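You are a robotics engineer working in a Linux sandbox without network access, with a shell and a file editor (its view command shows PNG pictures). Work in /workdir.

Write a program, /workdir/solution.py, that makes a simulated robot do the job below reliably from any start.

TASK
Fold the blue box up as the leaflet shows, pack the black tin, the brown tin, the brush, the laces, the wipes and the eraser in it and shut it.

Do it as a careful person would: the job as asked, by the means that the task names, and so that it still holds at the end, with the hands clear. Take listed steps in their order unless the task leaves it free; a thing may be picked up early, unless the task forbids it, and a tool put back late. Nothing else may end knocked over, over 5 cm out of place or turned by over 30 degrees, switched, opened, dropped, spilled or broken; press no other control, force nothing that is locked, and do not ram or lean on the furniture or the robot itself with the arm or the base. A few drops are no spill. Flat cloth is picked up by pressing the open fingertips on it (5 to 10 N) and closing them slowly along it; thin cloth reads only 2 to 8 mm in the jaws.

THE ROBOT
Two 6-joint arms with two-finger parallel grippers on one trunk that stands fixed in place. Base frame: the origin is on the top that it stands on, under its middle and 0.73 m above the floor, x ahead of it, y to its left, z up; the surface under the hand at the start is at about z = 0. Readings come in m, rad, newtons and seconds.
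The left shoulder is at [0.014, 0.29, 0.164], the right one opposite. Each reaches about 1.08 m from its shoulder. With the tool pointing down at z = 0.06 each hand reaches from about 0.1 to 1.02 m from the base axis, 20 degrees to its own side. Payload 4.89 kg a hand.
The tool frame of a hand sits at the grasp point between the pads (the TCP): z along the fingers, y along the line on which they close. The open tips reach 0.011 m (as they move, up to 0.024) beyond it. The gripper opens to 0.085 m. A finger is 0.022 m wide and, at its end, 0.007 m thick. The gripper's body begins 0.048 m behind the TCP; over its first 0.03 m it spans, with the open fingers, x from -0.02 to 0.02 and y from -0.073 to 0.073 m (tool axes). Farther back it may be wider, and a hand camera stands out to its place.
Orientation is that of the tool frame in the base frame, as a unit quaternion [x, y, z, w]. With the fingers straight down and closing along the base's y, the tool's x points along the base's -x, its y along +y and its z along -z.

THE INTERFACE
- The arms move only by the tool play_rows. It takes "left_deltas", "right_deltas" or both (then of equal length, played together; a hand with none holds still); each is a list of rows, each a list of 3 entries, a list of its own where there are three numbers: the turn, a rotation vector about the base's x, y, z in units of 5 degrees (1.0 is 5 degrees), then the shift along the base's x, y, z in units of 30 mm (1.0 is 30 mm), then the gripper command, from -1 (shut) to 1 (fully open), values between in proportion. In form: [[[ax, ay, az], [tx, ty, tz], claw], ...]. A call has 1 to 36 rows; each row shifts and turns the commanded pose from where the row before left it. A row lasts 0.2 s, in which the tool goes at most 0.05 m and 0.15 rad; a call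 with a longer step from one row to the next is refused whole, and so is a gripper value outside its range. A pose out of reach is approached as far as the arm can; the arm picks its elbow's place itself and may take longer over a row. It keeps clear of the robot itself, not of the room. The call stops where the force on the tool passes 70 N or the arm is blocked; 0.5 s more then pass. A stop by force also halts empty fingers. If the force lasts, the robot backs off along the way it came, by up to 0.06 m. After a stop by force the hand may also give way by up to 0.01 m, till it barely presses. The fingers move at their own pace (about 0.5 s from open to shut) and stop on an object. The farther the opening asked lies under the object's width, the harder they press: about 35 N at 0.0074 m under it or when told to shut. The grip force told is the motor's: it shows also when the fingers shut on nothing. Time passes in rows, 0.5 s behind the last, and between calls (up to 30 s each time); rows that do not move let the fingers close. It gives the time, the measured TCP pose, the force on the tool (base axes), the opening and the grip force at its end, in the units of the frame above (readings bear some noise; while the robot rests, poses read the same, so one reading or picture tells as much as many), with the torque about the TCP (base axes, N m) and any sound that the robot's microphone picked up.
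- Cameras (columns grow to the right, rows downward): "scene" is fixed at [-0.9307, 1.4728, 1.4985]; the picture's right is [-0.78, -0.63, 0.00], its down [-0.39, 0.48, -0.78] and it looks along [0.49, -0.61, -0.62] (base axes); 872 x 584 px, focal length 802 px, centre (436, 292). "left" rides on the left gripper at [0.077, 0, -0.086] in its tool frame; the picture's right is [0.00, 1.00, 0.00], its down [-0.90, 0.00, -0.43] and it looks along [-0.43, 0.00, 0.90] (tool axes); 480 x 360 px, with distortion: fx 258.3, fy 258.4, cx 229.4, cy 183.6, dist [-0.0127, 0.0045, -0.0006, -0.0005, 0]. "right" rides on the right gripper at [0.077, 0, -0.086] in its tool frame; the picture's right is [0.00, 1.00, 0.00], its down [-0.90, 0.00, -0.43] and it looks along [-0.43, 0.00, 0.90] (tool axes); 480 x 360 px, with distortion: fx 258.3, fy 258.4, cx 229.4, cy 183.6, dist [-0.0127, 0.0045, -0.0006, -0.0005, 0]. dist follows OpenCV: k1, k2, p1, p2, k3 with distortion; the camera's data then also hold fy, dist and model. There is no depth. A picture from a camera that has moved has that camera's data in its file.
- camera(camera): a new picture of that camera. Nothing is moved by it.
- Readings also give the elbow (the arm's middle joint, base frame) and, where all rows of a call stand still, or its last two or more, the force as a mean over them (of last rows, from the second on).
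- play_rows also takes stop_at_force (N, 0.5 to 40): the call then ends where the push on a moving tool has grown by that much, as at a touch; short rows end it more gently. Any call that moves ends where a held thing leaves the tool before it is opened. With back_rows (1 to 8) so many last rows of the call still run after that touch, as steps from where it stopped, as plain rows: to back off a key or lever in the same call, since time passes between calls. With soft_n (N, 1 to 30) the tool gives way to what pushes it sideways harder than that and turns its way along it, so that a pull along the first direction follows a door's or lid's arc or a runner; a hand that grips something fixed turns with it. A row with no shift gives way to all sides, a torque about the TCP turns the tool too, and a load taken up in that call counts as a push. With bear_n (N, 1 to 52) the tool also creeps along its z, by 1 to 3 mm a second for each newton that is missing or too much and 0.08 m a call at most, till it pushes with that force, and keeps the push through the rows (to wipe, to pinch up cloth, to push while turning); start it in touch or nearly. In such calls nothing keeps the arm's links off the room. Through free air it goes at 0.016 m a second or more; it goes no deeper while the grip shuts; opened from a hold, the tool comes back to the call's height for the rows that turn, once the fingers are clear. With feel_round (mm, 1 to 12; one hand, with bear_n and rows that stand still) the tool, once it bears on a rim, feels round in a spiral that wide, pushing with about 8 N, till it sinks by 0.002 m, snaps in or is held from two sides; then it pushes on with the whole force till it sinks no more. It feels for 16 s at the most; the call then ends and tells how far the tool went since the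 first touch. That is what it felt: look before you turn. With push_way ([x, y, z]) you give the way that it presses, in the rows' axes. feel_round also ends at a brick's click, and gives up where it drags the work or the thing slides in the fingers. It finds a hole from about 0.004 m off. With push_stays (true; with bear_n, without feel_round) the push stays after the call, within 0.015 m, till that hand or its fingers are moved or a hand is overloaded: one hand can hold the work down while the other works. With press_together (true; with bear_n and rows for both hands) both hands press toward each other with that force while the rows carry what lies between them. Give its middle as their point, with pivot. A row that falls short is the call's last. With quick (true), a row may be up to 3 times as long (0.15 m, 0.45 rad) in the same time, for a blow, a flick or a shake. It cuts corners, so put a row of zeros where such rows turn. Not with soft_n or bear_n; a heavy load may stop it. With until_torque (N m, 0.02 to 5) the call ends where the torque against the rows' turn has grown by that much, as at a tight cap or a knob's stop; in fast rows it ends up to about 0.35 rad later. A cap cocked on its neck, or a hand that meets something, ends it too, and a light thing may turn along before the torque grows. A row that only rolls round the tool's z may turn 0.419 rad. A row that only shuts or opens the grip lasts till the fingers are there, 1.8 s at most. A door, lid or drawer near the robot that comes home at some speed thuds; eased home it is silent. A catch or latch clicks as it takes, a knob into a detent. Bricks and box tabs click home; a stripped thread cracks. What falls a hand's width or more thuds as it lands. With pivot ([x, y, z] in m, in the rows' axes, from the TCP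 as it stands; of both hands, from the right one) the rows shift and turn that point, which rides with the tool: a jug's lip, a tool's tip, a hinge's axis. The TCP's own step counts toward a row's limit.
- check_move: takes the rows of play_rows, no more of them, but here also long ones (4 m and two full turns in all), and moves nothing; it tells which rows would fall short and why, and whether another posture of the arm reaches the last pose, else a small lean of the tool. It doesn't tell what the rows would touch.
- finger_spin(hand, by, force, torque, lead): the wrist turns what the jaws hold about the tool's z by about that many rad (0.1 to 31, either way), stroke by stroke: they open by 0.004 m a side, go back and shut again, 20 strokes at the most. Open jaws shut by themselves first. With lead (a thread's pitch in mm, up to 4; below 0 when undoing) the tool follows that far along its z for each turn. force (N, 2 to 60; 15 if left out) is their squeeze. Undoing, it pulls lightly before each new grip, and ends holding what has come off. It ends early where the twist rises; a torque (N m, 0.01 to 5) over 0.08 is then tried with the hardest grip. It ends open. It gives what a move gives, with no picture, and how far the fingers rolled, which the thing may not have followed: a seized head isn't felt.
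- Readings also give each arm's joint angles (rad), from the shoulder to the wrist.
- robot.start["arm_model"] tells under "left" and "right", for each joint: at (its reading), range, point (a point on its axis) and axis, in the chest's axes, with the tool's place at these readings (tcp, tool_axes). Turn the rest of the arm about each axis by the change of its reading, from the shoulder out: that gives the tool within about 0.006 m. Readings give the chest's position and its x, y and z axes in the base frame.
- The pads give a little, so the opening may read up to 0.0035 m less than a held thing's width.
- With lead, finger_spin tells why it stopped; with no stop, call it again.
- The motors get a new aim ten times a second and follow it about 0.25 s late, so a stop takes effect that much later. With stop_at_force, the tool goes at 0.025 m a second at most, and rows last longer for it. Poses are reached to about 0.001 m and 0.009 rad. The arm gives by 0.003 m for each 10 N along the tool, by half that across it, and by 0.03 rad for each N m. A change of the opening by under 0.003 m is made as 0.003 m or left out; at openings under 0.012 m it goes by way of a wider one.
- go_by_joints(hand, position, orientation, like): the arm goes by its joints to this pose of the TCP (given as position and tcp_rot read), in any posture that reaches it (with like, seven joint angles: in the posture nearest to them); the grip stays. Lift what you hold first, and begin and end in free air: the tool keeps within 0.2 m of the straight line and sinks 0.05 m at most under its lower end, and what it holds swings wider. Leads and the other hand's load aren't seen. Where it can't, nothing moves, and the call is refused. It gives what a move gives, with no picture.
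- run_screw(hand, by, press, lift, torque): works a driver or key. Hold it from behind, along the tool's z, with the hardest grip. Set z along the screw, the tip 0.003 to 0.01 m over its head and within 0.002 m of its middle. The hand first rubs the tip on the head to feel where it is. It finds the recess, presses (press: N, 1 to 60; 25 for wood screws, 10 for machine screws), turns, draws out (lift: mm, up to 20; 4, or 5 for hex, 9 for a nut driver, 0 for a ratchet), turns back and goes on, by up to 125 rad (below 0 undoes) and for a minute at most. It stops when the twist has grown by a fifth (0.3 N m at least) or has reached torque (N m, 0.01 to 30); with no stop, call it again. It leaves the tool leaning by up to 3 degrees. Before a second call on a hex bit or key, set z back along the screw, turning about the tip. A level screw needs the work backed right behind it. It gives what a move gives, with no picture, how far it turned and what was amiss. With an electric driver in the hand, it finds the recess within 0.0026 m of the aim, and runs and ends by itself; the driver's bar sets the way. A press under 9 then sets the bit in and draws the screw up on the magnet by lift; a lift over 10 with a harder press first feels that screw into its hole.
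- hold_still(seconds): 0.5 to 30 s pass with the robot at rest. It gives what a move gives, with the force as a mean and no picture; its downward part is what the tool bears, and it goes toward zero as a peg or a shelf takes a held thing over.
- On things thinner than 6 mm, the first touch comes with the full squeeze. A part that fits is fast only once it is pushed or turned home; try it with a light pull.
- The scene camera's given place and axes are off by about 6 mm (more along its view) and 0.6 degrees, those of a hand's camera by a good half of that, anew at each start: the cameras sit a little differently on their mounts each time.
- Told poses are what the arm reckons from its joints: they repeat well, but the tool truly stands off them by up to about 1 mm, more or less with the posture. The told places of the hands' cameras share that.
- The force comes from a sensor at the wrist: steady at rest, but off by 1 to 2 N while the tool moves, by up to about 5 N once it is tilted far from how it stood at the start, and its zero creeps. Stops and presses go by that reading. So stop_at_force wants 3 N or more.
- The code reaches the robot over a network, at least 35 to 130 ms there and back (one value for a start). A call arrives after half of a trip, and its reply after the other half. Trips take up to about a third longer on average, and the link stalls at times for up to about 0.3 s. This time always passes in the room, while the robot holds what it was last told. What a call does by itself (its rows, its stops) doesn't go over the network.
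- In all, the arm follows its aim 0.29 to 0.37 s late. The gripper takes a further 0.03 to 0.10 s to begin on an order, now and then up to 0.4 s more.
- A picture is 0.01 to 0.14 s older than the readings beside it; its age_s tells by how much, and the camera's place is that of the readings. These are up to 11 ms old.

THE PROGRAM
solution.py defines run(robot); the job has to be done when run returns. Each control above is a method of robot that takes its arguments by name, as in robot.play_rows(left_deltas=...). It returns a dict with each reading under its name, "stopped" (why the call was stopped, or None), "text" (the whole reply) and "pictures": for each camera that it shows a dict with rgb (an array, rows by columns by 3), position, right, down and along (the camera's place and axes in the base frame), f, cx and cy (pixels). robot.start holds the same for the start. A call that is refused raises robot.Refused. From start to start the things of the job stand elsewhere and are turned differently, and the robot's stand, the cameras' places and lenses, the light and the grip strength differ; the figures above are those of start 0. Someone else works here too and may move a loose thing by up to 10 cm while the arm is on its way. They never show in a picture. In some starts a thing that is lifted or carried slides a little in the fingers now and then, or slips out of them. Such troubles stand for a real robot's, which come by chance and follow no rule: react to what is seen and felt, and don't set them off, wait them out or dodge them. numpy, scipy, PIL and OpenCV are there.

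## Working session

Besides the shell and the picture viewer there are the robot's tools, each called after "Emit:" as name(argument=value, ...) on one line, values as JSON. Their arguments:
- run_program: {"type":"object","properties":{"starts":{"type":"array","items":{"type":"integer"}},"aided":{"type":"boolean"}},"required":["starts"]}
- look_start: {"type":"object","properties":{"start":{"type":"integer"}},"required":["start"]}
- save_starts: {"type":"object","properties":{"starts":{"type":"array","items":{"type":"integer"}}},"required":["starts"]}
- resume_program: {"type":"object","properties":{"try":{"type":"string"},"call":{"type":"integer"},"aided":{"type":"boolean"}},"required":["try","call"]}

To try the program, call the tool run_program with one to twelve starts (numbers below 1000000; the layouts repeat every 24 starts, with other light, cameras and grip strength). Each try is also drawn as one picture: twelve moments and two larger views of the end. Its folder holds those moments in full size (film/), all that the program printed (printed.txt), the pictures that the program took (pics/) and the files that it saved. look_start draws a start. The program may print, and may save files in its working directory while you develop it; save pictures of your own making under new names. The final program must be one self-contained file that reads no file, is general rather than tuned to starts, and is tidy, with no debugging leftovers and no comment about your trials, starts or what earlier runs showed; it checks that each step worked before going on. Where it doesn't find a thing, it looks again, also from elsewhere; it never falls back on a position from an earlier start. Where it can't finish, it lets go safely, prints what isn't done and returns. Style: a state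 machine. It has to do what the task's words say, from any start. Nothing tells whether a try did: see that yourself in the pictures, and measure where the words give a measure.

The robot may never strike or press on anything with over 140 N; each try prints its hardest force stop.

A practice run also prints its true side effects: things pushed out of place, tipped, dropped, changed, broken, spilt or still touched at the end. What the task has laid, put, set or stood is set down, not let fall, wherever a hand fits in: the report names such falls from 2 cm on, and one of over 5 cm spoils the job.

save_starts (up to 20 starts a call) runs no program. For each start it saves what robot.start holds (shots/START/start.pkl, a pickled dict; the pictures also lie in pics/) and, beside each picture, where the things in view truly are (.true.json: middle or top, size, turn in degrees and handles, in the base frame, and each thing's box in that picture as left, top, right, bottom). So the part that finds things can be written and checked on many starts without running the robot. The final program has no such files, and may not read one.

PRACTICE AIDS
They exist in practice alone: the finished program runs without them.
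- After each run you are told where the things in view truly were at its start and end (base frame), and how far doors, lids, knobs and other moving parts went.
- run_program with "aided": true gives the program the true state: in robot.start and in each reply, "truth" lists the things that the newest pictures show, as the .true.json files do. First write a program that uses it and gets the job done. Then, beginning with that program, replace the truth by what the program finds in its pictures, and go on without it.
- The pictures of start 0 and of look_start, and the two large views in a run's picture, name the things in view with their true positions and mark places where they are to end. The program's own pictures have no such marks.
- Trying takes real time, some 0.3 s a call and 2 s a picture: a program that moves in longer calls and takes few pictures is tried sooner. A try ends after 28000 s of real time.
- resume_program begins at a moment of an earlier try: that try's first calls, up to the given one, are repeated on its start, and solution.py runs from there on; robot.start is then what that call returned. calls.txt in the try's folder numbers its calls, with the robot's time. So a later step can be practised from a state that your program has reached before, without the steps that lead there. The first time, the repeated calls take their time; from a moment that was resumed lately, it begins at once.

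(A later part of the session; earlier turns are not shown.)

```bash
cd /workdir
ls runs | tr '\n' ' ' | cut -c1-900; for r in 025 026 031 032 033; do echo "== $r"; cut -c1-210 runs/${r}_*/printed.txt; done
```

```text
002_start1 004_start1 005_start1 006_start1 007_start21 008_start1 009_start1 010_start1 011_start1 012_start0 013_start1 014_start1 015_start1 016_start1 017_start1 018_start0 019_start1 020_start1 021_start1 022_start1 023_start1 024_start1 025_start1 026_start1 027_start1 028_start1 029_start1 030_start1 031_start1 032_start1 033_start1 034_start1 035_start1 036_start1 037_start1 038_start1 039_start1 040_start1 041_start1 042_start1 043_start1 044_start1 045_start1 046_start1 047_start1 048_start1 049_start1 051_start17 052_start6 053_start0 053_start1 053_start10 053_start11 053_start12 053_start2 053_start3 053_start4 053_start5 053_start7 053_start8 053_start9 054_start13 054_start14 054_start15 054_start16 054_start17 054_start18 054_start19 054_start20 054_start21 054_start22 054_start23 
== 025
    box [0.252, -0.078, 0.001] -179.0 0 LBE:87.7 LFE:88.4 LS:78.8 RBE:88.6 RFE:84.5 RS:78
down A [-19.   44.6   3.7] F[-4.3  3.2 30.1] w0.0326 B [ -19.5 -201.9   -0.2] F[-2.1  0.1  5.6] w0.0000  | box [0.252, -0.077, 0.001] -179.0 0 LBE:87.7 LS:78.8 RBE:88.6 RS:78
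press B [ -19.7 -197.2   -0.1] F[ -1.8 -22.3  11.7] w0.0000  | box [0.252, -0.078, 0.001] -179.0 0 LBE:87.7 RBE:88.6 RFE:84.5 RS:78
10 B [ -19.7 -196.5    6.1] F[  1.  -18.3   0.6] w0.0000  | box [0.252, -0.079, 0.001] -179.0 0 IW:2.7 LBE:87.7 RBE:88.6 RFE:84.5 RS:78 WT:2.8
20 B [ -19.8 -194.1   15.2] F[  1.5 -18.9   3.3] w0.0000  | box [0.252, -0.079, 0.001] -179.0 0 IW:8.3 LBE:87.7 RBE:88.6 RFE:84.5 RS:78 WT:8.3
30 B [ -19.8 -190.4   24.7] F[  1.1 -20.6   6.1] w0.0000  | box [0.252, -0.079, 0.001] -179.0 0 IW:14 LBE:87.7 RBE:88.6 RFE:84.5 RS:78 WT:13.4
40 B [ -19.9 -184.2   33.9] F[ -0.7 -20.1  10.4] w0.0000  | box [0.252, -0.079, 0.001] -179.0 0 IW:24.7 LBE:87.7 RBE:88.6 RFE:84.5 RS:78 WT:15.1
50 B [ -19.3 -174.5   39.3] F[ 0.3 -7.1  4.1] w0.0000  | box [0.252, -0.079, 0.001] -179.0 0 IW:41.3 LBE:87.7 RBE:88.6 RFE:84.5 RS:78 WT:15.1
rest B [ -20.3 -201.8    2.6] F[-0.2  0.9 -0.1] w0.0000  | box [0.252, -0.079, 0.001] -179.0 0 IW:20 LBE:87.7 LS:78.7 RBE:88.6 RS:78 WT:3.2
51 B [ -20.3 -177.5   29.6] F[-0.6 -5.3  2.3] w0.0000  | box [0.252, -0.079, 0.001] -179.0 0 FW:1.4 IW:38.3 LBE:87.7 RBE:88.6 RFE:84.4 RS:78 WT:12.2
71 B [ -20.2 -160.7   39.1] F[-1.2 -3.7  2.3] w0.0000  | box [0.252, -0.079, 0.001] -179.0 0 FW:5.9 IW:51.2 LBE:87.7 RBE:88.6 RFE:84.4 RS:78 WT:15.6
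91 B [ -20.3 -141.5   42.5] F[-1.2 -4.9  2.1] w0.0000  | box [0.252, -0.079, 0.001] -179.0 0 FW:9 IW:72 LBE:87.7 RBE:88.6 RFE:84.4 RS:78 WT:16.2
over B [ -20.1 -129.4   39.1] F[-0.7 -3.7  0.6] w0.0000  | box [0.252, -0.079, 0.001] -179.0 0 FW:9.1 IW:96.3 LBE:87.7 RBE:88.6 RFE:84.4 RS:78 WT:15.6
    box [0.252, -0.079, 0.001] -179.0 0 IW:54.4 LBE:87.7 LS:78.7 RBE:88.6 RFE:84.4 RS:78 WT:5.2
== 026
pinch B [ -19.8 -146.3   19.8] F[ 0.4 -2.8  1.3] w0.0030  | box [0.253, -0.079, 0.001] -179.0 0 FW:1.1 IW:79 LBE:87.7 RBE:88.6 RFE:84.4 RS:78 WT:9.8
30 A [-19.7  44.1   3.9] F[-4.6  0.4 29.8] w0.0326 B [ -19.9 -139.4   44.9] F[ 1.3 -4.  -1.1] w0.0030  | box [0.253, -0.079, 0.001] -179.0 0 FW:26.5 IW:56.1 LBE:87.7 RBE:88.6 RFE:84.4 RS:78 WT:7.7
60 A [-19.7  44.2   3.9] F[-4.9  0.5 29.6] w0.0326 B [ -20.  -117.5   68.2] F[-0.5 -6.5  3.9] w0.0030  | box [0.253, -0.079, 0.001] -179.0 0 FW:58.1 IW:29.7 LBE:87.7 RBE:88.6 RFE:84.4 RS:78 WT:3.1
90 A [-19.7  44.3   3.9] F[-4.4  0.5 29.7] w0.0326 B [-19.7 -87.2  77.1] F[-0.4 -2.9  5.3] w0.0030  | box [0.253, -0.079, 0.001] -179.0 0 FW:88.9 LBE:87.7 RBE:88.6 RFE:89.3 RS:77.5 WT:1.5
dwell A [-19.5  44.4   3.9] F[-4.5  0.9 29.7] w0.0318 B [-19.5 -86.8  77.1] F[-0.1 -1.6  4. ] w0.0030  | box [0.253, -0.079, 0.001] -179.0 0 FW:89.3 IW:-0.7 LBE:87.7 RBE:88.6 RFE:89.4 RS:77.5 WT:1.5
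    box [0.253, -0.079, 0.001] -179.0 0 FW:89.3 IW:-0.7 LBE:87.7 RBE:88.6 RFE:89.4 RS:77.5 WT:1.5
    box [0.253, -0.079, 0.001] -179.0 0 FW:50.2 IW:21.3 LBE:87.7 LS:78.7 RBE:88.6 RS:77.4 WT:5
== 031
up B [  0.2 -60.5  68.6] F[-0.2  1.3  5. ] w0.0303  | box [0.253, -0.079, 0.001] -179.0 0 FW:88.5 IW:67.3 LBE:87.7 LFE:89.2 RBE:88.6 RFE:89.2 WT:11.9
(-0.061, 0.05) B [  0.3 -58.3  57.7] F[-4.1  3.5 17.5] w0.0314  | box [0.253, -0.079, 0.001] -179.0 0 FW:89.3 IW:88.2 LBE:87.7 LFE:89.5 RBE:88.6 RFE:89.4 WT:9.6
      chain [-87.1  54.5] [-86.1  61.4] [-36.4  55.2] dir 187
(-0.061, 0.04) B [  0.3 -57.2  52.1] F[-6.2  3.9 29. ] w0.0318  | box [0.253, -0.079, 0.001] -179.0 0 FW:90.1 IW:96.4 LBE:87.7 LFE:90.5 RBE:88.6 RFE:90.5 WT:10.5
      chain [-86.4  54.5] [-85.1  61.4] [-37.3  46.8] dir 197
(-0.061, 0.032) B [  0.4 -56.8  45.8] F[-6.5  4.4 32.1] w0.0363  | box [0.254, -0.079, 0.001] -179.0 0 FW:89.5 IW:103.5 LBE:87.7 LFE:89.5 RBE:88.6 RFE:89.5 WT:13
      chain [-87.   54.5] [-85.4  61.3] [-40.5  39.4] dir 206
0.026 B [  0.4 -86.4  43.3] F[-4.  -0.1 33.5] w0.0300  | box [0.254, -0.079, 0.001] -179.0 0 FW:90.6 IW:106.8 LBE:87.7 LFE:91.2 RBE:88.6 RFE:91.2 WT:17.3
      chain [-85.9  54.5] [-83.8  61.2] [-42.7  32.7] dir 215
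0.022 B [  0.5 -86.5  40.1] F[-4.8  0.5 30.7] w0.0255  | box [0.254, -0.079, 0.001] -179.0 0 FW:90.6 IW:110 LBE:87.7 LFE:91.2 RBE:88.6 RFE:91.2 WT:22.6
      chain [-85.9  54.5] [-83.2  60.9] [-46.7  26.7] dir 223
0.018 B [  0.8 -87.3  35.7] F[-5.3  0.9 23.7] w0.0218  | box [0.254, -0.079, 0.001] -179.0 0 FW:89.4 IW:113.8 LBE:87.7 LFE:89.5 RBE:88.6 RFE:89.5 WT:32.5
      chain [-87.1  54.5] [-83.4  60.4] [-55.2  19.1] dir 236
0.014 B [  0.8 -87.7  30.5] F[-0.6  3.7 13.8] w0.0159  | box [0.254, -0.079, 0.001] -179.0 0 FW:89.8 IW:117.5 LBE:87.7 LFE:89.6 RBE:88.6 RFE:89.6 WT:45.1
      chain [-86.7  54.5] [-81.7  59.5] [-66.6  11.8] dir 252
0.01 B [  1.2 -87.1  26.4] F[ 0.5 -1.4 11. ] w0.0126  | box [0.254, -0.079, 0.001] -179.0 0 FW:90.4 IW:121.9 LBE:87.7 LFE:89.9 RBE:88.6 RFE:89.9 WT:50.4
      chain [-86.1  54.5] [-80.7  58.9] [-74.4   9.3] dir 263
0 B [  1.1 -83.6  25.3] F[ 0.7 -4.   8.4] w0.0092  | box [0.254, -0.079, 0.001] -179.0 0 FW:90.5 IW:121.4 LBE:87.7 LFE:90 RBE:88.6 RFE:90 WT:58
      chain [-86.   54.5] [-80.1  58.2] [-80.    8.2] dir 270
    box [0.254, -0.079, 0.001] -179.0 0 FW:90.5 IW:121.2 LBE:87.7 LFE:90 RBE:88.6 RFE:90 RS:87.6 WT:58.2
== 032
A up A [ -0.7  49.7 109.6] F[ 0.2  0.1 -0.2] w0.0329 B [  0.1 -82.8  25.3] F[ 0.6 -1.6  7.6] w0.0092  | box [0.253, -0.079, 0.002] -179.0 0 FW:90.5 IW:120.5 LBE:87.7 LS:87.8 RBE:88.5 RFE:90 RS:87.8 WT:58.9
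0.017 B [  0.1 -82.7  25.3] F[-4.7 -4.6 22.4] w0.0092  | box [0.253, -0.079, 0.002] -179.0 0 FW:90.5 IW:119.8 LBE:87.7 LS:87.8 RBE:88.5 RFE:90 RS:87.8 WT:59.6
      chain [-86.   54.5] [-80.  58.] [-79.9   8. ] dir 270
0.012 B [  0.3 -82.7  22.3] F[-2.7 -3.3 27.5] w0.0092  | box [0.254, -0.08, 0.002] -179.0 0 FW:90.5 IW:119.2 LBE:87.6 LS:87.9 RBE:88.5 RFE:90 RS:87.9 WT:60.3
      chain [-86.   54.5] [-79.9  57.9] [-79.9   7.9] dir 270
0.007 B [  0.6 -82.8  17.1] F[-1.7 -7.1 27.8] w0.0092  | box [0.254, -0.08, 0.002] -179.0 0 FW:90.5 IW:118.9 LBE:87.6 LS:87.9 RBE:88.5 RFE:90 RS:87.9 WT:60.6
      chain [-86.   54.5] [-79.9  57.9] [-79.9   7.9] dir 270
loose B [ -0.5 -82.3  20.2] F[-0.4  0.4  0.2] w0.0111  | box [0.252, -0.079, 0.006] -179.0 1 FW:90.4 IW:120.3 LBE:87.6 LS:87.8 RBE:88.4 RFE:90 RS:87.7 WT:56.5
      chain [-86.1  54.5] [-80.3  58.3] [-77.8   8.4] dir 267
0.058 A [ 74.8 -84.8  60.7] F[-6.  -5.3 24.8] w0.0000 B [ -0.5 -82.3  19.8] F[-0.3  0.4 -1.2] w0.0100  | box [0.252, -0.08, 0.006] -179.0 2 FW:90.5 IW:114.8 LBE:87.5 LS:88.1 RBE:88.4 RFE:90 RS:88.1 WT:64
      chain [-86.   54.5] [-79.7  57.5] [-79.1   7.5] dir 269
0.054 A [ 74.4 -84.9  60.1] F[-11.   -3.2  37.1] w0.0000 B [ -0.3 -82.3  19.9] F[-0.4  0.7 -0.9] w0.0100  | box [0.252, -0.08, 0.004] -179.0 1 FW:90.5 IW:111.1 LBE:87.5 LS:88.2 RBE:88.4 RFE:90 RS:88.2 WT:68
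      chain [-86.   54.5] [-79.5  57.1] [-79.2   7.1] dir 270
0.05 A [ 73.7 -84.6  59.5] F[-14.4  -1.8  45.3] w0.0000 B [ -0.4 -82.3  19.9] F[-0.5  0.4 -0.9] w0.0096  | box [0.252, -0.08, 0.002] -179.0 0 FW:90.5 IW:105.5 LBE:87.5 LS:88.5 RBE:88.4 RFE:90 RS:88.5 WT:74
      chain [-86.   54.5] [-79.3  56.4] [-79.3   6.4] dir 270
0.046 A [ 74.4 -85.2  59.1] F[-8.9 -0.3 41.7] w0.0000 B [ -0.1 -82.4  20.1] F[0.6 0.3 0.9] w0.0100  | box [0.253, -0.08, 0.002] -179.0 0 FW:90 IW:100.1 LBE:87.5 LS:88.8 RBE:88.3 RFE:89.6 RS:88.8 WT:79.4
      chain [-86.5  54.5] [-79.6  55.8] [-79.2   5.8] dir 270
0.042 A [ 74.7 -85.4  58.8] F[-11.4   0.2  52.9] w0.0000 B [  0.1 -82.5  20. ] F[ 1.2 -0.1  0.7] w0.0100  | box [0.253, -0.08, 0.002] -179.0 1 FW:90.1 IW:100.1 LBE:87.5 LS:88.8 RBE:88.3 RFE:89.7 RS:88.8 WT:79.7
      chain [-86.4  54.5] [-79.5  55.7] [-79.4   5.7] dir 270
off A [ 74.2 -82.2 118. ] F[-0.5  0.5  0.3] w0.0000 B [ -0.5 -82.4  20. ] F[-0.5  0.5  1.3] w0.0100  | box [0.253, -0.08, 0.002] -179.0 0 FW:89.6 IW:100.1 LBE:87.5 LS:88.8 RBE:88.3 RFE:89.6 RS:88.8 WT:79.4
      chain [-86.9  54.5] [-80.   55.8] [-79.2   5.8] dir 269
    box [0.253, -0.08, 0.002] -179.0 0 FW:89.6 IW:100.3 LBE:87.5 LS:88.8 RBE:88.3 RFE:89.6 RS:88.8 WT:78.8
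== 033
t: 307.4
left_position: [0.2523, 0.0038, 0.0441]
left_tcp_rot: [-0.007, 1.0, -0.001, 0.001]
left_contact_force: [0.3, 0.1, -0.5]
left_mean force: [0.21, 0.01, -0.65]
left_ft_torque: [0.06, -0.09, 0.01]
left_grip_width: 0.0096
left_grip_force: 1.1
left_joint angles: [0.841, 0.19, 0.0, 2.234, 2.428, 1.571, 0.857]
left_elbow: [0.1079, 0.3549, 0.5811]
right_position: [0.3349, 0.007, 0.0815]
right_tcp_rot: [0.984, 0.012, -0.176, -0.001]
right_contact_force: [-14.6, 0.4, 54.8]
right_mean force: [-14.84, 0.57, 54.88]
right_ft_torque: [-0.01, 0.1, 0.0]
right_grip_width: 0.0
right_grip_force: 16.9
right_joint angles: [0.63, 0.311, 0.0, 1.894, 1.913, 1.367, -2.564]
right_elbow: [0.1611, -0.338, 0.5692]
right joints allow a turn about the tool's z of: [5.585, -0.349]
chest position: [-0.0001, -0.0001, 0.1641]
chest axes: [[1.0, 0.0, 0.0006], [0.0, 1.0, 0.0], [-0.0006, 0.0, 1.0]]
heard: click, click
['stopped', 'text', 't', 'left_position', 'left_tcp_rot', 'left_contact_force', 'left_mean force', 'left_ft_torque', 'left_grip_width', 'left_grip_force', 'left_joint angles', 'left_elbow', 'right_position', 'r
0.05 A [-59.1 -76.4  51.3] F[-0.2 -0.   0.5] w0.0000  | box [0.252, -0.077, 0.002] -179.0 0 FW:89.6 IW:100 LBE:87.5 LS:88.8 RBE:88.3 RS:88.8 WT:79.1
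0.044 A [-59.1 -77.   51.1] F[-1.2  2.8 17.7] w0.0000  | box [0.252, -0.077, 0.002] -179.0 1 BW:-1 FW:89.6 IW:100 LBE:87.5 LS:88.8 RBE:88.3 RS:88.8 WT:79.1
0.04 A [-59.1 -77.6  51. ] F[-2.3  3.5 25.5] w0.0000  | box [0.252, -0.077, 0.003] -179.0 1 BW:-1.6 FW:89.6 IW:99.7 LBE:87.5 LS:88.8 RBE:88.3 RS:88.8 WT:79.4
off  | box [0.252, -0.077, 0.002] -179.0 0 FW:89.6 IW:99.6 LBE:87.5 LS:88.8 RBE:88.3 RS:88.8 WT:79.5
0.05 A [ -0.7 -77.1  51.3] F[-0.1  1.2  3.4] w0.0000  | box [0.252, -0.076, 0.002] -179.0 0 FW:89.6 IW:99.6 LBE:87.5 LS:88.8 RBE:88.3 RS:88.8 WT:79.5
0.044 A [ -0.4 -77.8  51.2] F[-2.5  2.7 18.6] w0.0000  | box [0.252, -0.076, 0.003] -179.0 1 BW:-1.3 FW:89.6 IW:99.6 LBE:87.5 LS:88.8 RBE:88.3 RS:88.8 WT:79.5
0.04 A [ -0.3 -77.9  50.7] F[-6.4  2.8 28.6] w0.0000  | box [0.252, -0.076, 0.003] -179.0 1 BW:-1.3 FW:89.5 IW:96.4 LBE:87.5 LS:88.8 RBE:88.3 RS:88.8 WT:82.7
off  | box [0.252, -0.076, 0.002] -179.0 0 FW:89.5 IW:96.3 LBE:87.5 LS:88.8 RBE:88.3 RS:88.8 WT:82.8
```

```bash
cd /workdir && for r in 034 049; do echo "== $r"; cut -c1-230 runs/${r}_*/printed.txt; done; cat dev/pack.py
```

```text
== 034
Place(x=0.25, y=np.float64(-0.031), yaw=0.0)
    box [0.25, 0.031, 0.002] 180.0 0 LBE:87.5 LW:1 RBE:88.3 RS:88.8
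down A [152.3 234.7   0.1] F[-0.8  0.6  3.3] w0.0000 B [-40.1 191.1   3.3] F[-1.6 -2.8 17.7] w0.0622  | box [0.25, 0.031, 0.002] 180.0 0 LBE:87.5 LW:1 RBE:88.3 RS:88.8
press A [146.  235.1  -0. ] F[13.4  1.3  4.7] w0.0000 B [-40.8 191.1   3.3] F[-3.4 -2.1 17.7] w0.0622  | box [0.25, 0.031, 0.002] 180.0 0 LBE:87.5 LW:0.9 RBE:88.3 RS:88.8
lift A [136.1 235.9  25.5] F[12.4  2.1  1.6] w0.0000 B [-42.1 190.9   3.4] F[-6.4 -0.9 17.9] w0.0614  | box [0.249, 0.03, 0.002] 179.0 0 LBE:87.5 LW:35.5 RBE:88.3 RS:88.8
rest A [152.4 235.    4.5] F[-0.1 -0.3 -0.3] w0.0000  | box [0.249, 0.03, 0.002] 179.0 0 LBE:87.5 LW:15.1 RBE:88.3 RS:88.8
top A [ 73.4 234.6  15.4] F[1.4 0.1 4.2] w0.0000 B [-42.1 190.8   3.4] F[-6.3 -0.9 18.1] w0.0614  | box [0.249, 0.03, 0.002] 179.0 0 LBE:87.5 LW:154.4 RBE:88.3 RS:88.8
done  | box [0.249, 0.03, 0.002] 179.0 0 LBE:87.5 LW:92.1 RBE:88.2 RS:88.8
    box [0.249, 0.03, 0.002] 179.0 0 LBE:87.5 LW:92.1 RBE:88.2 RS:88.8
    box [0.249, 0.03, 0.002] 179.0 0 LBE:87.5 LW:92.1 LS:88.8 RBE:88.2
down A [-151.6  204.8    1.1] F[0.  0.4 0.4] w0.0000 B [ 40.8 190.3   3. ] F[-1.4 -1.4 19.7] w0.0625  | box [0.249, 0.03, 0.002] 179.0 0 LBE:87.5 LW:92.1 LS:88.8 RBE:88.2
press A [-145.3  205.7    0.5] F[-19.1   2.3   7.9] w0.0000 B [ 44.4 190.7   2.7] F[ 8.2 -2.5 17.2] w0.0625  | box [0.253, 0.03, 0.002] 180.0 0 LBE:87.5 LW:92.1 LS:88.8 RBE:88.2
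lift A [-136.   206.5   26.2] F[-15.2   5.2   4.2] w0.0000 B [ 44.6 190.9   2.6] F[ 8.7 -2.1 16.8] w0.0625  | box [0.254, 0.03, 0.002] 180.0 0 LBE:87.4 LW:92.1 LS:88.8 RBE:88.2 RW:35.1
rest A [-151.7  205.2    6.9] F[0.3 0.9 0. ] w0.0000  | box [0.254, 0.029, 0.002] 180.0 0 LBE:87.4 LW:92.1 LS:88.8 RBE:88.2 RW:14.7
top A [-71.4 205.   17.6] F[-0.2 -0.8  4. ] w0.0000 B [ 44.4 191.1   2.4] F[ 8.  -1.5 17.2] w0.0629  | box [0.255, 0.029, 0.002] 180.0 0 LBE:87.4 LW:92.1 LS:88.8 RBE:88.2 RW:150.4
done  | box [0.255, 0.029, 0.002] 180.0 0 LBE:87.4 LW:92.1 LS:88.7 RBE:88.2 RW:89.5
    box [0.253, 0.029, 0.002] 180.0 0 LBE:87.4 LW:92.1 LS:88.7 RBE:88.2 RW:89.5
== 049
open A [ 0.5 21.6 78.1] F[ 1.6 -1.3  5.4] w0.0781 B [   0.2 -125.2   70. ] F[0.3 1.6 0.9] w0.0000  | box [0.25, 0.12, 0.002] -177.0 0 BW:86.2 FW:89.7 IW:103.4 LBE:89.3 LW:91.7 LID:77.7 FLAP:57.9 RW:89.4 WT:75.5
pushed A [ 0.4 22.  78. ] F[0.7 0.9 5.9] w0.0781 B [ -0.3 -75.8  60.3] F[-0.9 -0.8 -0.2] w0.0000  | box [0.25, 0.12, 0.002] -177.0 0 BW:86.1 FW:89.7 LBE:89.3 LW:91.6 LID:77.6 FLAP:92.2 RW:89.4 RS:88.8 WT:75.5
-5 A [ 0.3 22.2 76.4] F[-1.6  0.3 12.8] w0.0792 B [ -0.2 -75.5  60.4] F[-0.3  1.2 -0.3] w0.0000  | box [0.25, 0.12, 0.002] -177.0 0 BW:86.2 FW:89.6 IW:103.5 LBE:89.3 LW:91.6 LID:78.2 FLAP:92 RW:89.4 WT:75.5
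-10 A [ 0.  22.1 69.4] F[-0.1  1.  11.6] w0.0781 B [ -0.5 -78.5  60.2] F[-0.1  1.4  0. ] w0.0000  | box [0.25, 0.12, 0.002] -177.0 0 BW:87 FW:89.6 IW:103.5 LBE:89.4 LW:91.1 LID:84.1 FLAP:92.2 RW:89.4 WT:75.5
-14 A [ 0.4 21.9 66.7] F[ 0.3  0.9 13.6] w0.0773 B [ -0.8 -81.9  60.2] F[-0.6  1.1  0.2] w0.0000  | box [0.25, 0.12, 0.001] -177.0 0 BW:87.2 FW:89.6 IW:103.5 LBE:89.4 LW:91.1 LID:86.8 FLAP:91.2 RW:89.4 WT:75.5
away A [ 0.4 21.8 66.7] F[ 0.6  0.6 13.7] w0.0773 B [  -1.2 -110.9  119.9] F[-0.6  0.7  0.6] w0.0000  | box [0.25, 0.12, 0.002] -177.0 0 BW:87.2 FW:89.6 IW:103.5 LBE:89.4 LW:91.1 LID:86.9 FLAP:91.1 RW:89.4 WT:75.5
None
0.075 B [ -0.8 -55.5  75.2] F[-0.4  1.5  0.6] w0.0000  | box [0.25, 0.12, 0.002] -177.0 0 BW:87.2 FW:89.6 IW:103.5 LBE:89.4 LW:91.1 LID:87 FLAP:91.1 RW:89.4 WT:75.5
None
0.066 B [ -0.5 -55.2  66. ] F[-0.1  0.6  0.9] w0.0000  | box [0.25, 0.12, 0.002] -177.0 0 BW:87.3 FW:89.7 IW:103.5 LBE:89.4 LW:91.1 LID:89.1 FLAP:89.9 RW:89.2 WT:75.5
None
0.06 B [ -0.1 -55.   60.5] F[0.4 1.1 2.1] w0.0000  | box [0.25, 0.12, 0.002] -177.0 0 BW:87.5 FW:89.7 IW:103.5 LBE:89.5 LW:90.9 LID:90.9 FLAP:88.6 RW:89 WT:75.5
None
0.056 B [ -0.2 -55.3  56.8] F[-0.2  1.1  1.6] w0.0000  | box [0.25, 0.12, 0.002] -177.0 0 BW:87.6 FW:89.7 IW:103.5 LBE:89.6 LW:90.9 LID:92.2 FLAP:87.5 RW:88.9 WT:75.5
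None
0.053 B [ -0.2 -55.1  53.4] F[0.1 0.9 1.5] w0.0000  | box [0.251, 0.12, 0.002] -177.0 0 BW:87.7 FW:89.7 IW:103.5 LBE:89.6 LW:90.8 LID:93.4 FLAP:86.4 RW:88.9 WT:75.5
home A [ 0.3 22.  67.4] F[ 0.4 -0.8  8.2] w0.0773 B [ -0.3 -55.1  53.2] F[-0.   0.8  0.9] w0.0000  | box [0.251, 0.119, 0.002] -177.0 0 BW:87.7 FW:89.7 IW:103.5 LBE:89.6 LW:90.8 LID:93.4 FLAP:86.4 RW:88.9 WT:75.5
off A [ -0.2  64.9 132.6] F[-0.6  0.2  1.3] w0.0747 B [ -0.2 -55.1 129.8] F[0.6 0.6 0.1] w0.0000  | box [0.25, 0.119, 0.002] -177.0 0 BW:87.7 FW:89.7 IW:103.5 LBE:89.6 LW:90.8 LID:93.5 FLAP:86.4 RW:88.9 WT:75.5
off10 A [ -0.1  64.6 133. ] F[-0.4  0.1  1.4] w0.0740 B [  0. -55. 130.] F[0.6 0.6 0.2] w0.0000  | box [0.25, 0.119, 0.002] -177.0 0 BW:87.7 FW:89.7 IW:103.5 LBE:89.6 LW:90.8 LID:93.5 FLAP:86.4 RW:88.9 WT:75.5
off40 A [ -0.1  64.6 133. ] F[-0.5  0.4  1.4] w0.0740 B [  0. -55. 130.] F[0.7 0.6 0.2] w0.0000  | box [0.25, 0.119, 0.002] -177.0 0 BW:87.7 FW:89.7 IW:103.5 LBE:89.6 LW:90.8 LID:93.5 FLAP:86.4 RW:88.9 WT:75.5
import numpy as np, itertools, random, sys, math
from scipy.optimize import minimize
IT={'t1':(52,52,1),'t2':(52,52,1),'brush':(92,32,0),'laces':(75,30,0),'wipes':(66,44,0),'eraser':(52,30,0)}
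N=list(IT)
def dist(a,b):
    dx=abs(a[0]-b[0])-a[2]-b[2]; dy=abs(a[1]-b[1])-a[3]-b[3]
    return (math.hypot(max(dx,0),max(dy,0))+min(max(dx,dy),0))-a[4]-b[4]
def slacks(v,rot,grip,order):
    body={};out=[]
    for i,n in enumerate(N):
        L,W,r=IT[n]; x,y=v[2*i:2*i+2]
        body[n]=(x,y,0,0,26) if r else ((x,y,W/2,L/2,0) if rot[i] else (x,y,L/2,W/2,0))
    for k,n in enumerate(order):
        i=N.index(n); L,W,r=IT[n]; b=body[n]; x,y=b[:2]
        hx,hy=b[2]+b[4],b[3]+b[4]
        out+=[98-(x+hx),x-hx+98,81-(y+hy),y-hy+70]
        gx=rot[i]!=(grip[i] and n in('wipes','eraser'))
        f=(x,y,hx+15,11,0) if gx else (x,y,11,hy+15,0)
        g=(x,y,hx+20,14,0) if gx else (x,y,14,hy+20,0)
        out+=[105-x-g[2],x-g[2]+105,y-g[3]+78,dist(g,(77,84,32,2,0)),dist(g,(-77,84,32,2,0))]
        for m in order[:k]: out+=[dist(b,body[m]),dist(f,body[m])]
    return np.array(out)
def solve(v,rot,grip,order):
    r=minimize(lambda v:-v[-1],np.r_[v,-10],jac=lambda v:np.r_[np.zeros(12),-1],constraints={'type':'ineq','fun':lambda v:slacks(v.tolist(),rot,grip,order)-v[-1]},method='SLSQP',options={'maxiter':25,'ftol':0.02})
    return slacks(r.x,rot,grip,order).min(),rot,grip,order,r.x[:12]
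best=[]
import time; t0=time.time(); random.seed(int(sys.argv[1])); np.random.seed(int(sys.argv[1]))
while time.time()-t0<240:
    cur=solve((np.random.rand(6,2)*2-1).__mul__([65,45]).ravel(),[random.random()<.5 for _ in N],[random.random()<.3 for _ in N],random.sample(N,6))
    for it in range(150):
        _,rot,grip,order,v=cur; rot=list(rot);grip=list(grip);order=list(order);v=v.copy(); u=random.random(); i,j=random.sample(range(6),2)
        if u<.3: rot[i]=not rot[i]
        elif u<.4: grip[random.choice((4,5))]^=True
        elif u<.65: order.insert(j,order.pop(i))
        else: v[[2*i,2*i+1,2*j,2*j+1]]=v[[2*j,2*j+1,2*i,2*i+1]]; rot[i]^=random.random()<.5; rot[j]^=random.random()<.5
        new=solve(v,rot,grip,order)
        if new[0]>cur[0]-0.1: cur=new
    best.append(cur)
best.sort(key=lambda b:-b[0]); print(len(best))
for b in best[:5]: print(round(b[0],1),[(n,*b[4][2*N.index(n):2*N.index(n)+2].round().astype(int).tolist(),('X' if b[1][N.index(n)] else 'Y')+('long' if b[2][N.index(n)] and n in('wipes','eraser') else '')) for n in b[3]])
```

```bash
cd /workdir/dev && sed -e "s/random.sample(N,6))$/list(N))/" -e "s/elif u<.65: order.insert(j,order.pop(i))/elif u<.5: v=v+np.random.randn(12)*12/" -e "s/<240/<150/" pack.py > /tmp/pack2.py && (python /tmp/pack2.py 1 > /tmp/p1 & python /tmp/pack2.py 2 > /tmp/p2; wait; cat /tmp/p1 /tmp/p2); cat e41.py | head -30; cat e44.py
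```

```text
21
7.9 [('t1', -64, 28, 'Y'), ('t2', 40, -36, 'X'), ('brush', -40, -34, 'Y'), ('laces', 37, 36, 'X'), ('wipes', -8, 38, 'Xlong'), ('eraser', 75, 28, 'Xlong')]
7.4 [('t1', -65, 20, 'Y'), ('t2', -47, -37, 'X'), ('brush', 7, 58, 'Y'), ('laces', 44, -35, 'Y'), ('wipes', 18, 12, 'Ylong'), ('eraser', 76, 29, 'Xlong')]
7.2 [('t1', 65, 28, 'Y'), ('t2', -46, 48, 'X'), ('brush', 45, -35, 'Y'), ('laces', -38, -24, 'X'), ('wipes', 10, 36, 'Xlong'), ('eraser', -76, -21, 'Xlong')]
6.4 [('t1', -32, 49, 'X'), ('t2', 53, 49, 'X'), ('brush', 11, -18, 'X'), ('laces', 64, -22, 'X'), ('wipes', -70, -19, 'Xlong'), ('eraser', -26, -26, 'Xlong')]
6.2 [('t1', -66, 13, 'Y'), ('t2', -37, -38, 'X'), ('brush', 44, -36, 'Y'), ('laces', -25, 60, 'Y'), ('wipes', 57, 30, 'X'), ('eraser', -1, 13, 'X')]
22
6.6 [('t1', -65, -25, 'Y'), ('t2', -52, 32, 'X'), ('brush', 24, 58, 'Y'), ('laces', 24, -4, 'X'), ('wipes', 68, -15, 'Xlong'), ('eraser', -13, -25, 'Xlong')]
6.5 [('t1', -59, 22, 'Y'), ('t2', -53, -38, 'X'), ('brush', 21, 59, 'Y'), ('laces', 18, -34, 'Y'), ('wipes', 22, 14, 'Ylong'), ('eraser', 77, -22, 'Xlong')]
6.2 [('t1', -53, -24, 'X'), ('t2', 66, 13, 'Y'), ('brush', 28, -36, 'Y'), ('laces', 24, 60, 'Y'), ('wipes', -56, 42, 'X'), ('eraser', 2, 12, 'X')]
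6.2 [('t1', -53, -38, 'X'), ('t2', 53, 47, 'X'), ('brush', 11, -18, 'X'), ('laces', 63, -24, 'X'), ('wipes', -45, 53, 'Ylong'), ('eraser', -53, 9, 'Ylong')]
6.2 [('t1', 66, 30, 'Y'), ('t2', -34, -38, 'X'), ('brush', 45, -32, 'Y'), ('laces', 0, 60, 'Y'), ('wipes', -22, 17, 'Ylong'), ('eraser', -77, 5, 'Xlong')]
def run(robot):
    rig=Rig(robot,True); snap(rig); box=truebox(rig)
    def S(tag): rig.T={}; snap(rig,'scene','B'); show(rig,box,tag)
    rig.aim['B']=rig.aim['B'].but(width=0); rig.aim['A']=rig.aim['A'].but(width=0.07)
    def f(y,z): return Pose(box.at(0,y,z),box.yaw,(0,0,0),0,(0,-0.013))
    rig.go(A=[f(0.24,0.22),f(0.325,0.18),f(0.325,0.045)])
    rig.go(A=[f(0.0865+arc(0.2165,a)[0]+0.002,arc(0.2165,a)[1]-0.014) for a in range(15,91,5)],step=0.02)
    S(90)
    W=0.075
    def h(a,s=0.068,l=None):
        c,n=arc(1,a)
        return Pose(box.at(0,0.0865-s*n+0.002*c,0.0545+s*c+0.002*n),box.yaw,box.way(90)*(l or np.interp(a,[20,70],[45,33])),W,(0,-W/2-np.interp(a,[20,55],[0.007,0])))
    rig.go(A=[h(0,0.148,20),h(0,0.12,45),h(0)],step=0.02); S('down')
    rig.go(A=[h(a) for a in range(5,36,5)],step=0.01); S('lid35')
    b=lambda y,z:Pose(box.at(0.0,y,z),box.yaw+90,box.way(90)*-10,0,(-FINGER_HALF,0))
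    rig.go(B=rig.aim['B'].like(rig.aim['B'].but(width=0.03)),rest=2); rig.go(B=[rig.aim['B'].at_height(0.07),b(-0.125,0.085)])
    rig.go(A=[h(a) for a in range(40,71,5)],step=0.01); S('lid70')
    rig.go(B=[b(-0.10,0.08),b(-0.085,0.072),b(-0.072,0.066)],step=0.006,rest=2); S('pushed')
    q=rig.aim['A']
    rig.go(A=q.shifted((0,0,-0.006)),B=b(-0.073,0.063),step=0.003,rest=2); S('-6')
    rig.go(A=q.shifted((0,0,-0.013)),step=0.003,rest=2); S('-13')
    rig.go(B=[b(-0.10,0.07),b(-0.11,0.12)],step=0.01); S('away')
    t=lambda z:Pose(box.at(0,-0.066,z),box.yaw+90,box.way(90)*-10)
    rig.go(B=[t(0.12),t(0.09)]); rig.go(B=t(0.053),step=0.004,rest=2); print(rig.reply.get('heard')); rig.wait(5); S('home')
    rig.go(A=rig.aim['A'].shifted(-rig.aim['A'].axes[:,2]*0.08),B=t(0.13));  S('off')
    rig.wait(10); S('off10')
    rig.wait(30); S('off40')
def run(robot):
    rig=Rig(robot,True); snap(rig); box=truebox(rig)
    def S(tag): rig.T={}; snap(rig,'scene','B'); show(rig,box,tag)
    rig.aim['B']=rig.aim['B'].but(width=0); rig.aim['A']=rig.aim['A'].but(width=0.07)
    def f(y,z): return Pose(box.at(0,y,z),box.yaw,(0,0,0),0,(0,-0.013))
    rig.go(A=[f(0.24,0.22),f(0.325,0.18),f(0.325,0.045)])
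    rig.go(A=[f(0.0865+arc(0.2165,a)[0]+0.002,arc(0.2165,a)[1]-0.014) for a in range(15,91,5)],step=0.02)
    W=0.075
    def h(a,s=0.068,l=None):
        c,n=arc(1,a)
        return Pose(box.at(0,0.0865-s*n+0.002*c,0.0545+s*c+0.002*n),box.yaw,box.way(90)*(l or np.interp(a,[20,70],[45,33])),W,(0,-W/2-np.interp(a,[20,55],[0.007,0])))
    rig.go(A=[h(0,0.148,20),h(0,0.12,45),h(0)],step=0.02)
    rig.go(A=[h(a) for a in range(5,31,5)],step=0.01); S('lid30')
    by=np.array([0,0.1,0]); rig.go(A=rig.aim['A'].shifted(by),B=rig.aim['B'].shifted(by),step=0.015); box=Place(box.x,box.y+0.1,box.yaw)
    b=lambda y,z,l=3:Pose(box.at(0.0,y,z),box.yaw+90,box.way(90)*-l,0.05,(-FINGER_HALF,0))
    rig.go(B=rig.aim['B'].like(rig.aim['B'].but(width=0.03)),rest=2); rig.go(B=[rig.aim['B'].at_height(0.07),b(-0.11,0.07,30),b(-0.10,0.025,30),b(-0.0885,0.025,30)]); S('stop')
    rig.go(A=[h(a) for a in range(35,74,2)],step=0.01); S('lid73')
    rig.go(B=[b(-0.125,0.025,30),b(-0.125,0.07)])
    rig.go(B=[b(-0.105,0.07),b(-0.09,0.066),b(-0.078,0.061),b(-0.075,0.06)],step=0.005,rest=2); S('pushed')
    q=rig.aim['A']
    rig.go(A=q.shifted((0,0,-0.005)),step=0.003,rest=2); S('-5')
    rig.go(A=q.shifted((0,0,-0.010)),B=b(-0.078,0.06),step=0.003,rest=2); S('-10')
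    rig.go(A=q.shifted((0,0,-0.014)),B=b(-0.081,0.06),step=0.003,rest=2); S('-14')
    rig.go(B=[b(-0.10,0.07),b(-0.11,0.12)],step=0.01); S('away')
    t=lambda z:Pose(box.at(0,-0.055,z),box.yaw+90,box.way(90)*-3,0.05)
    rig.go(B=[t(0.12),t(0.09)])
    for z in (0.075,0.066,0.06,0.056,0.053):
        rig.go(B=t(z),step=0.004,rest=2); print(rig.reply.get('heard')); show(rig,box,z,'B')
        if rig.force('B')[2]>12: break
    rig.wait(5); S('home')
    rig.go(A=rig.aim['A'].shifted(-rig.aim['A'].axes[:,2]*0.08),B=t(0.13));  S('off')
    rig.wait(10); S('off10')
    rig.wait(30); S('off40')
```

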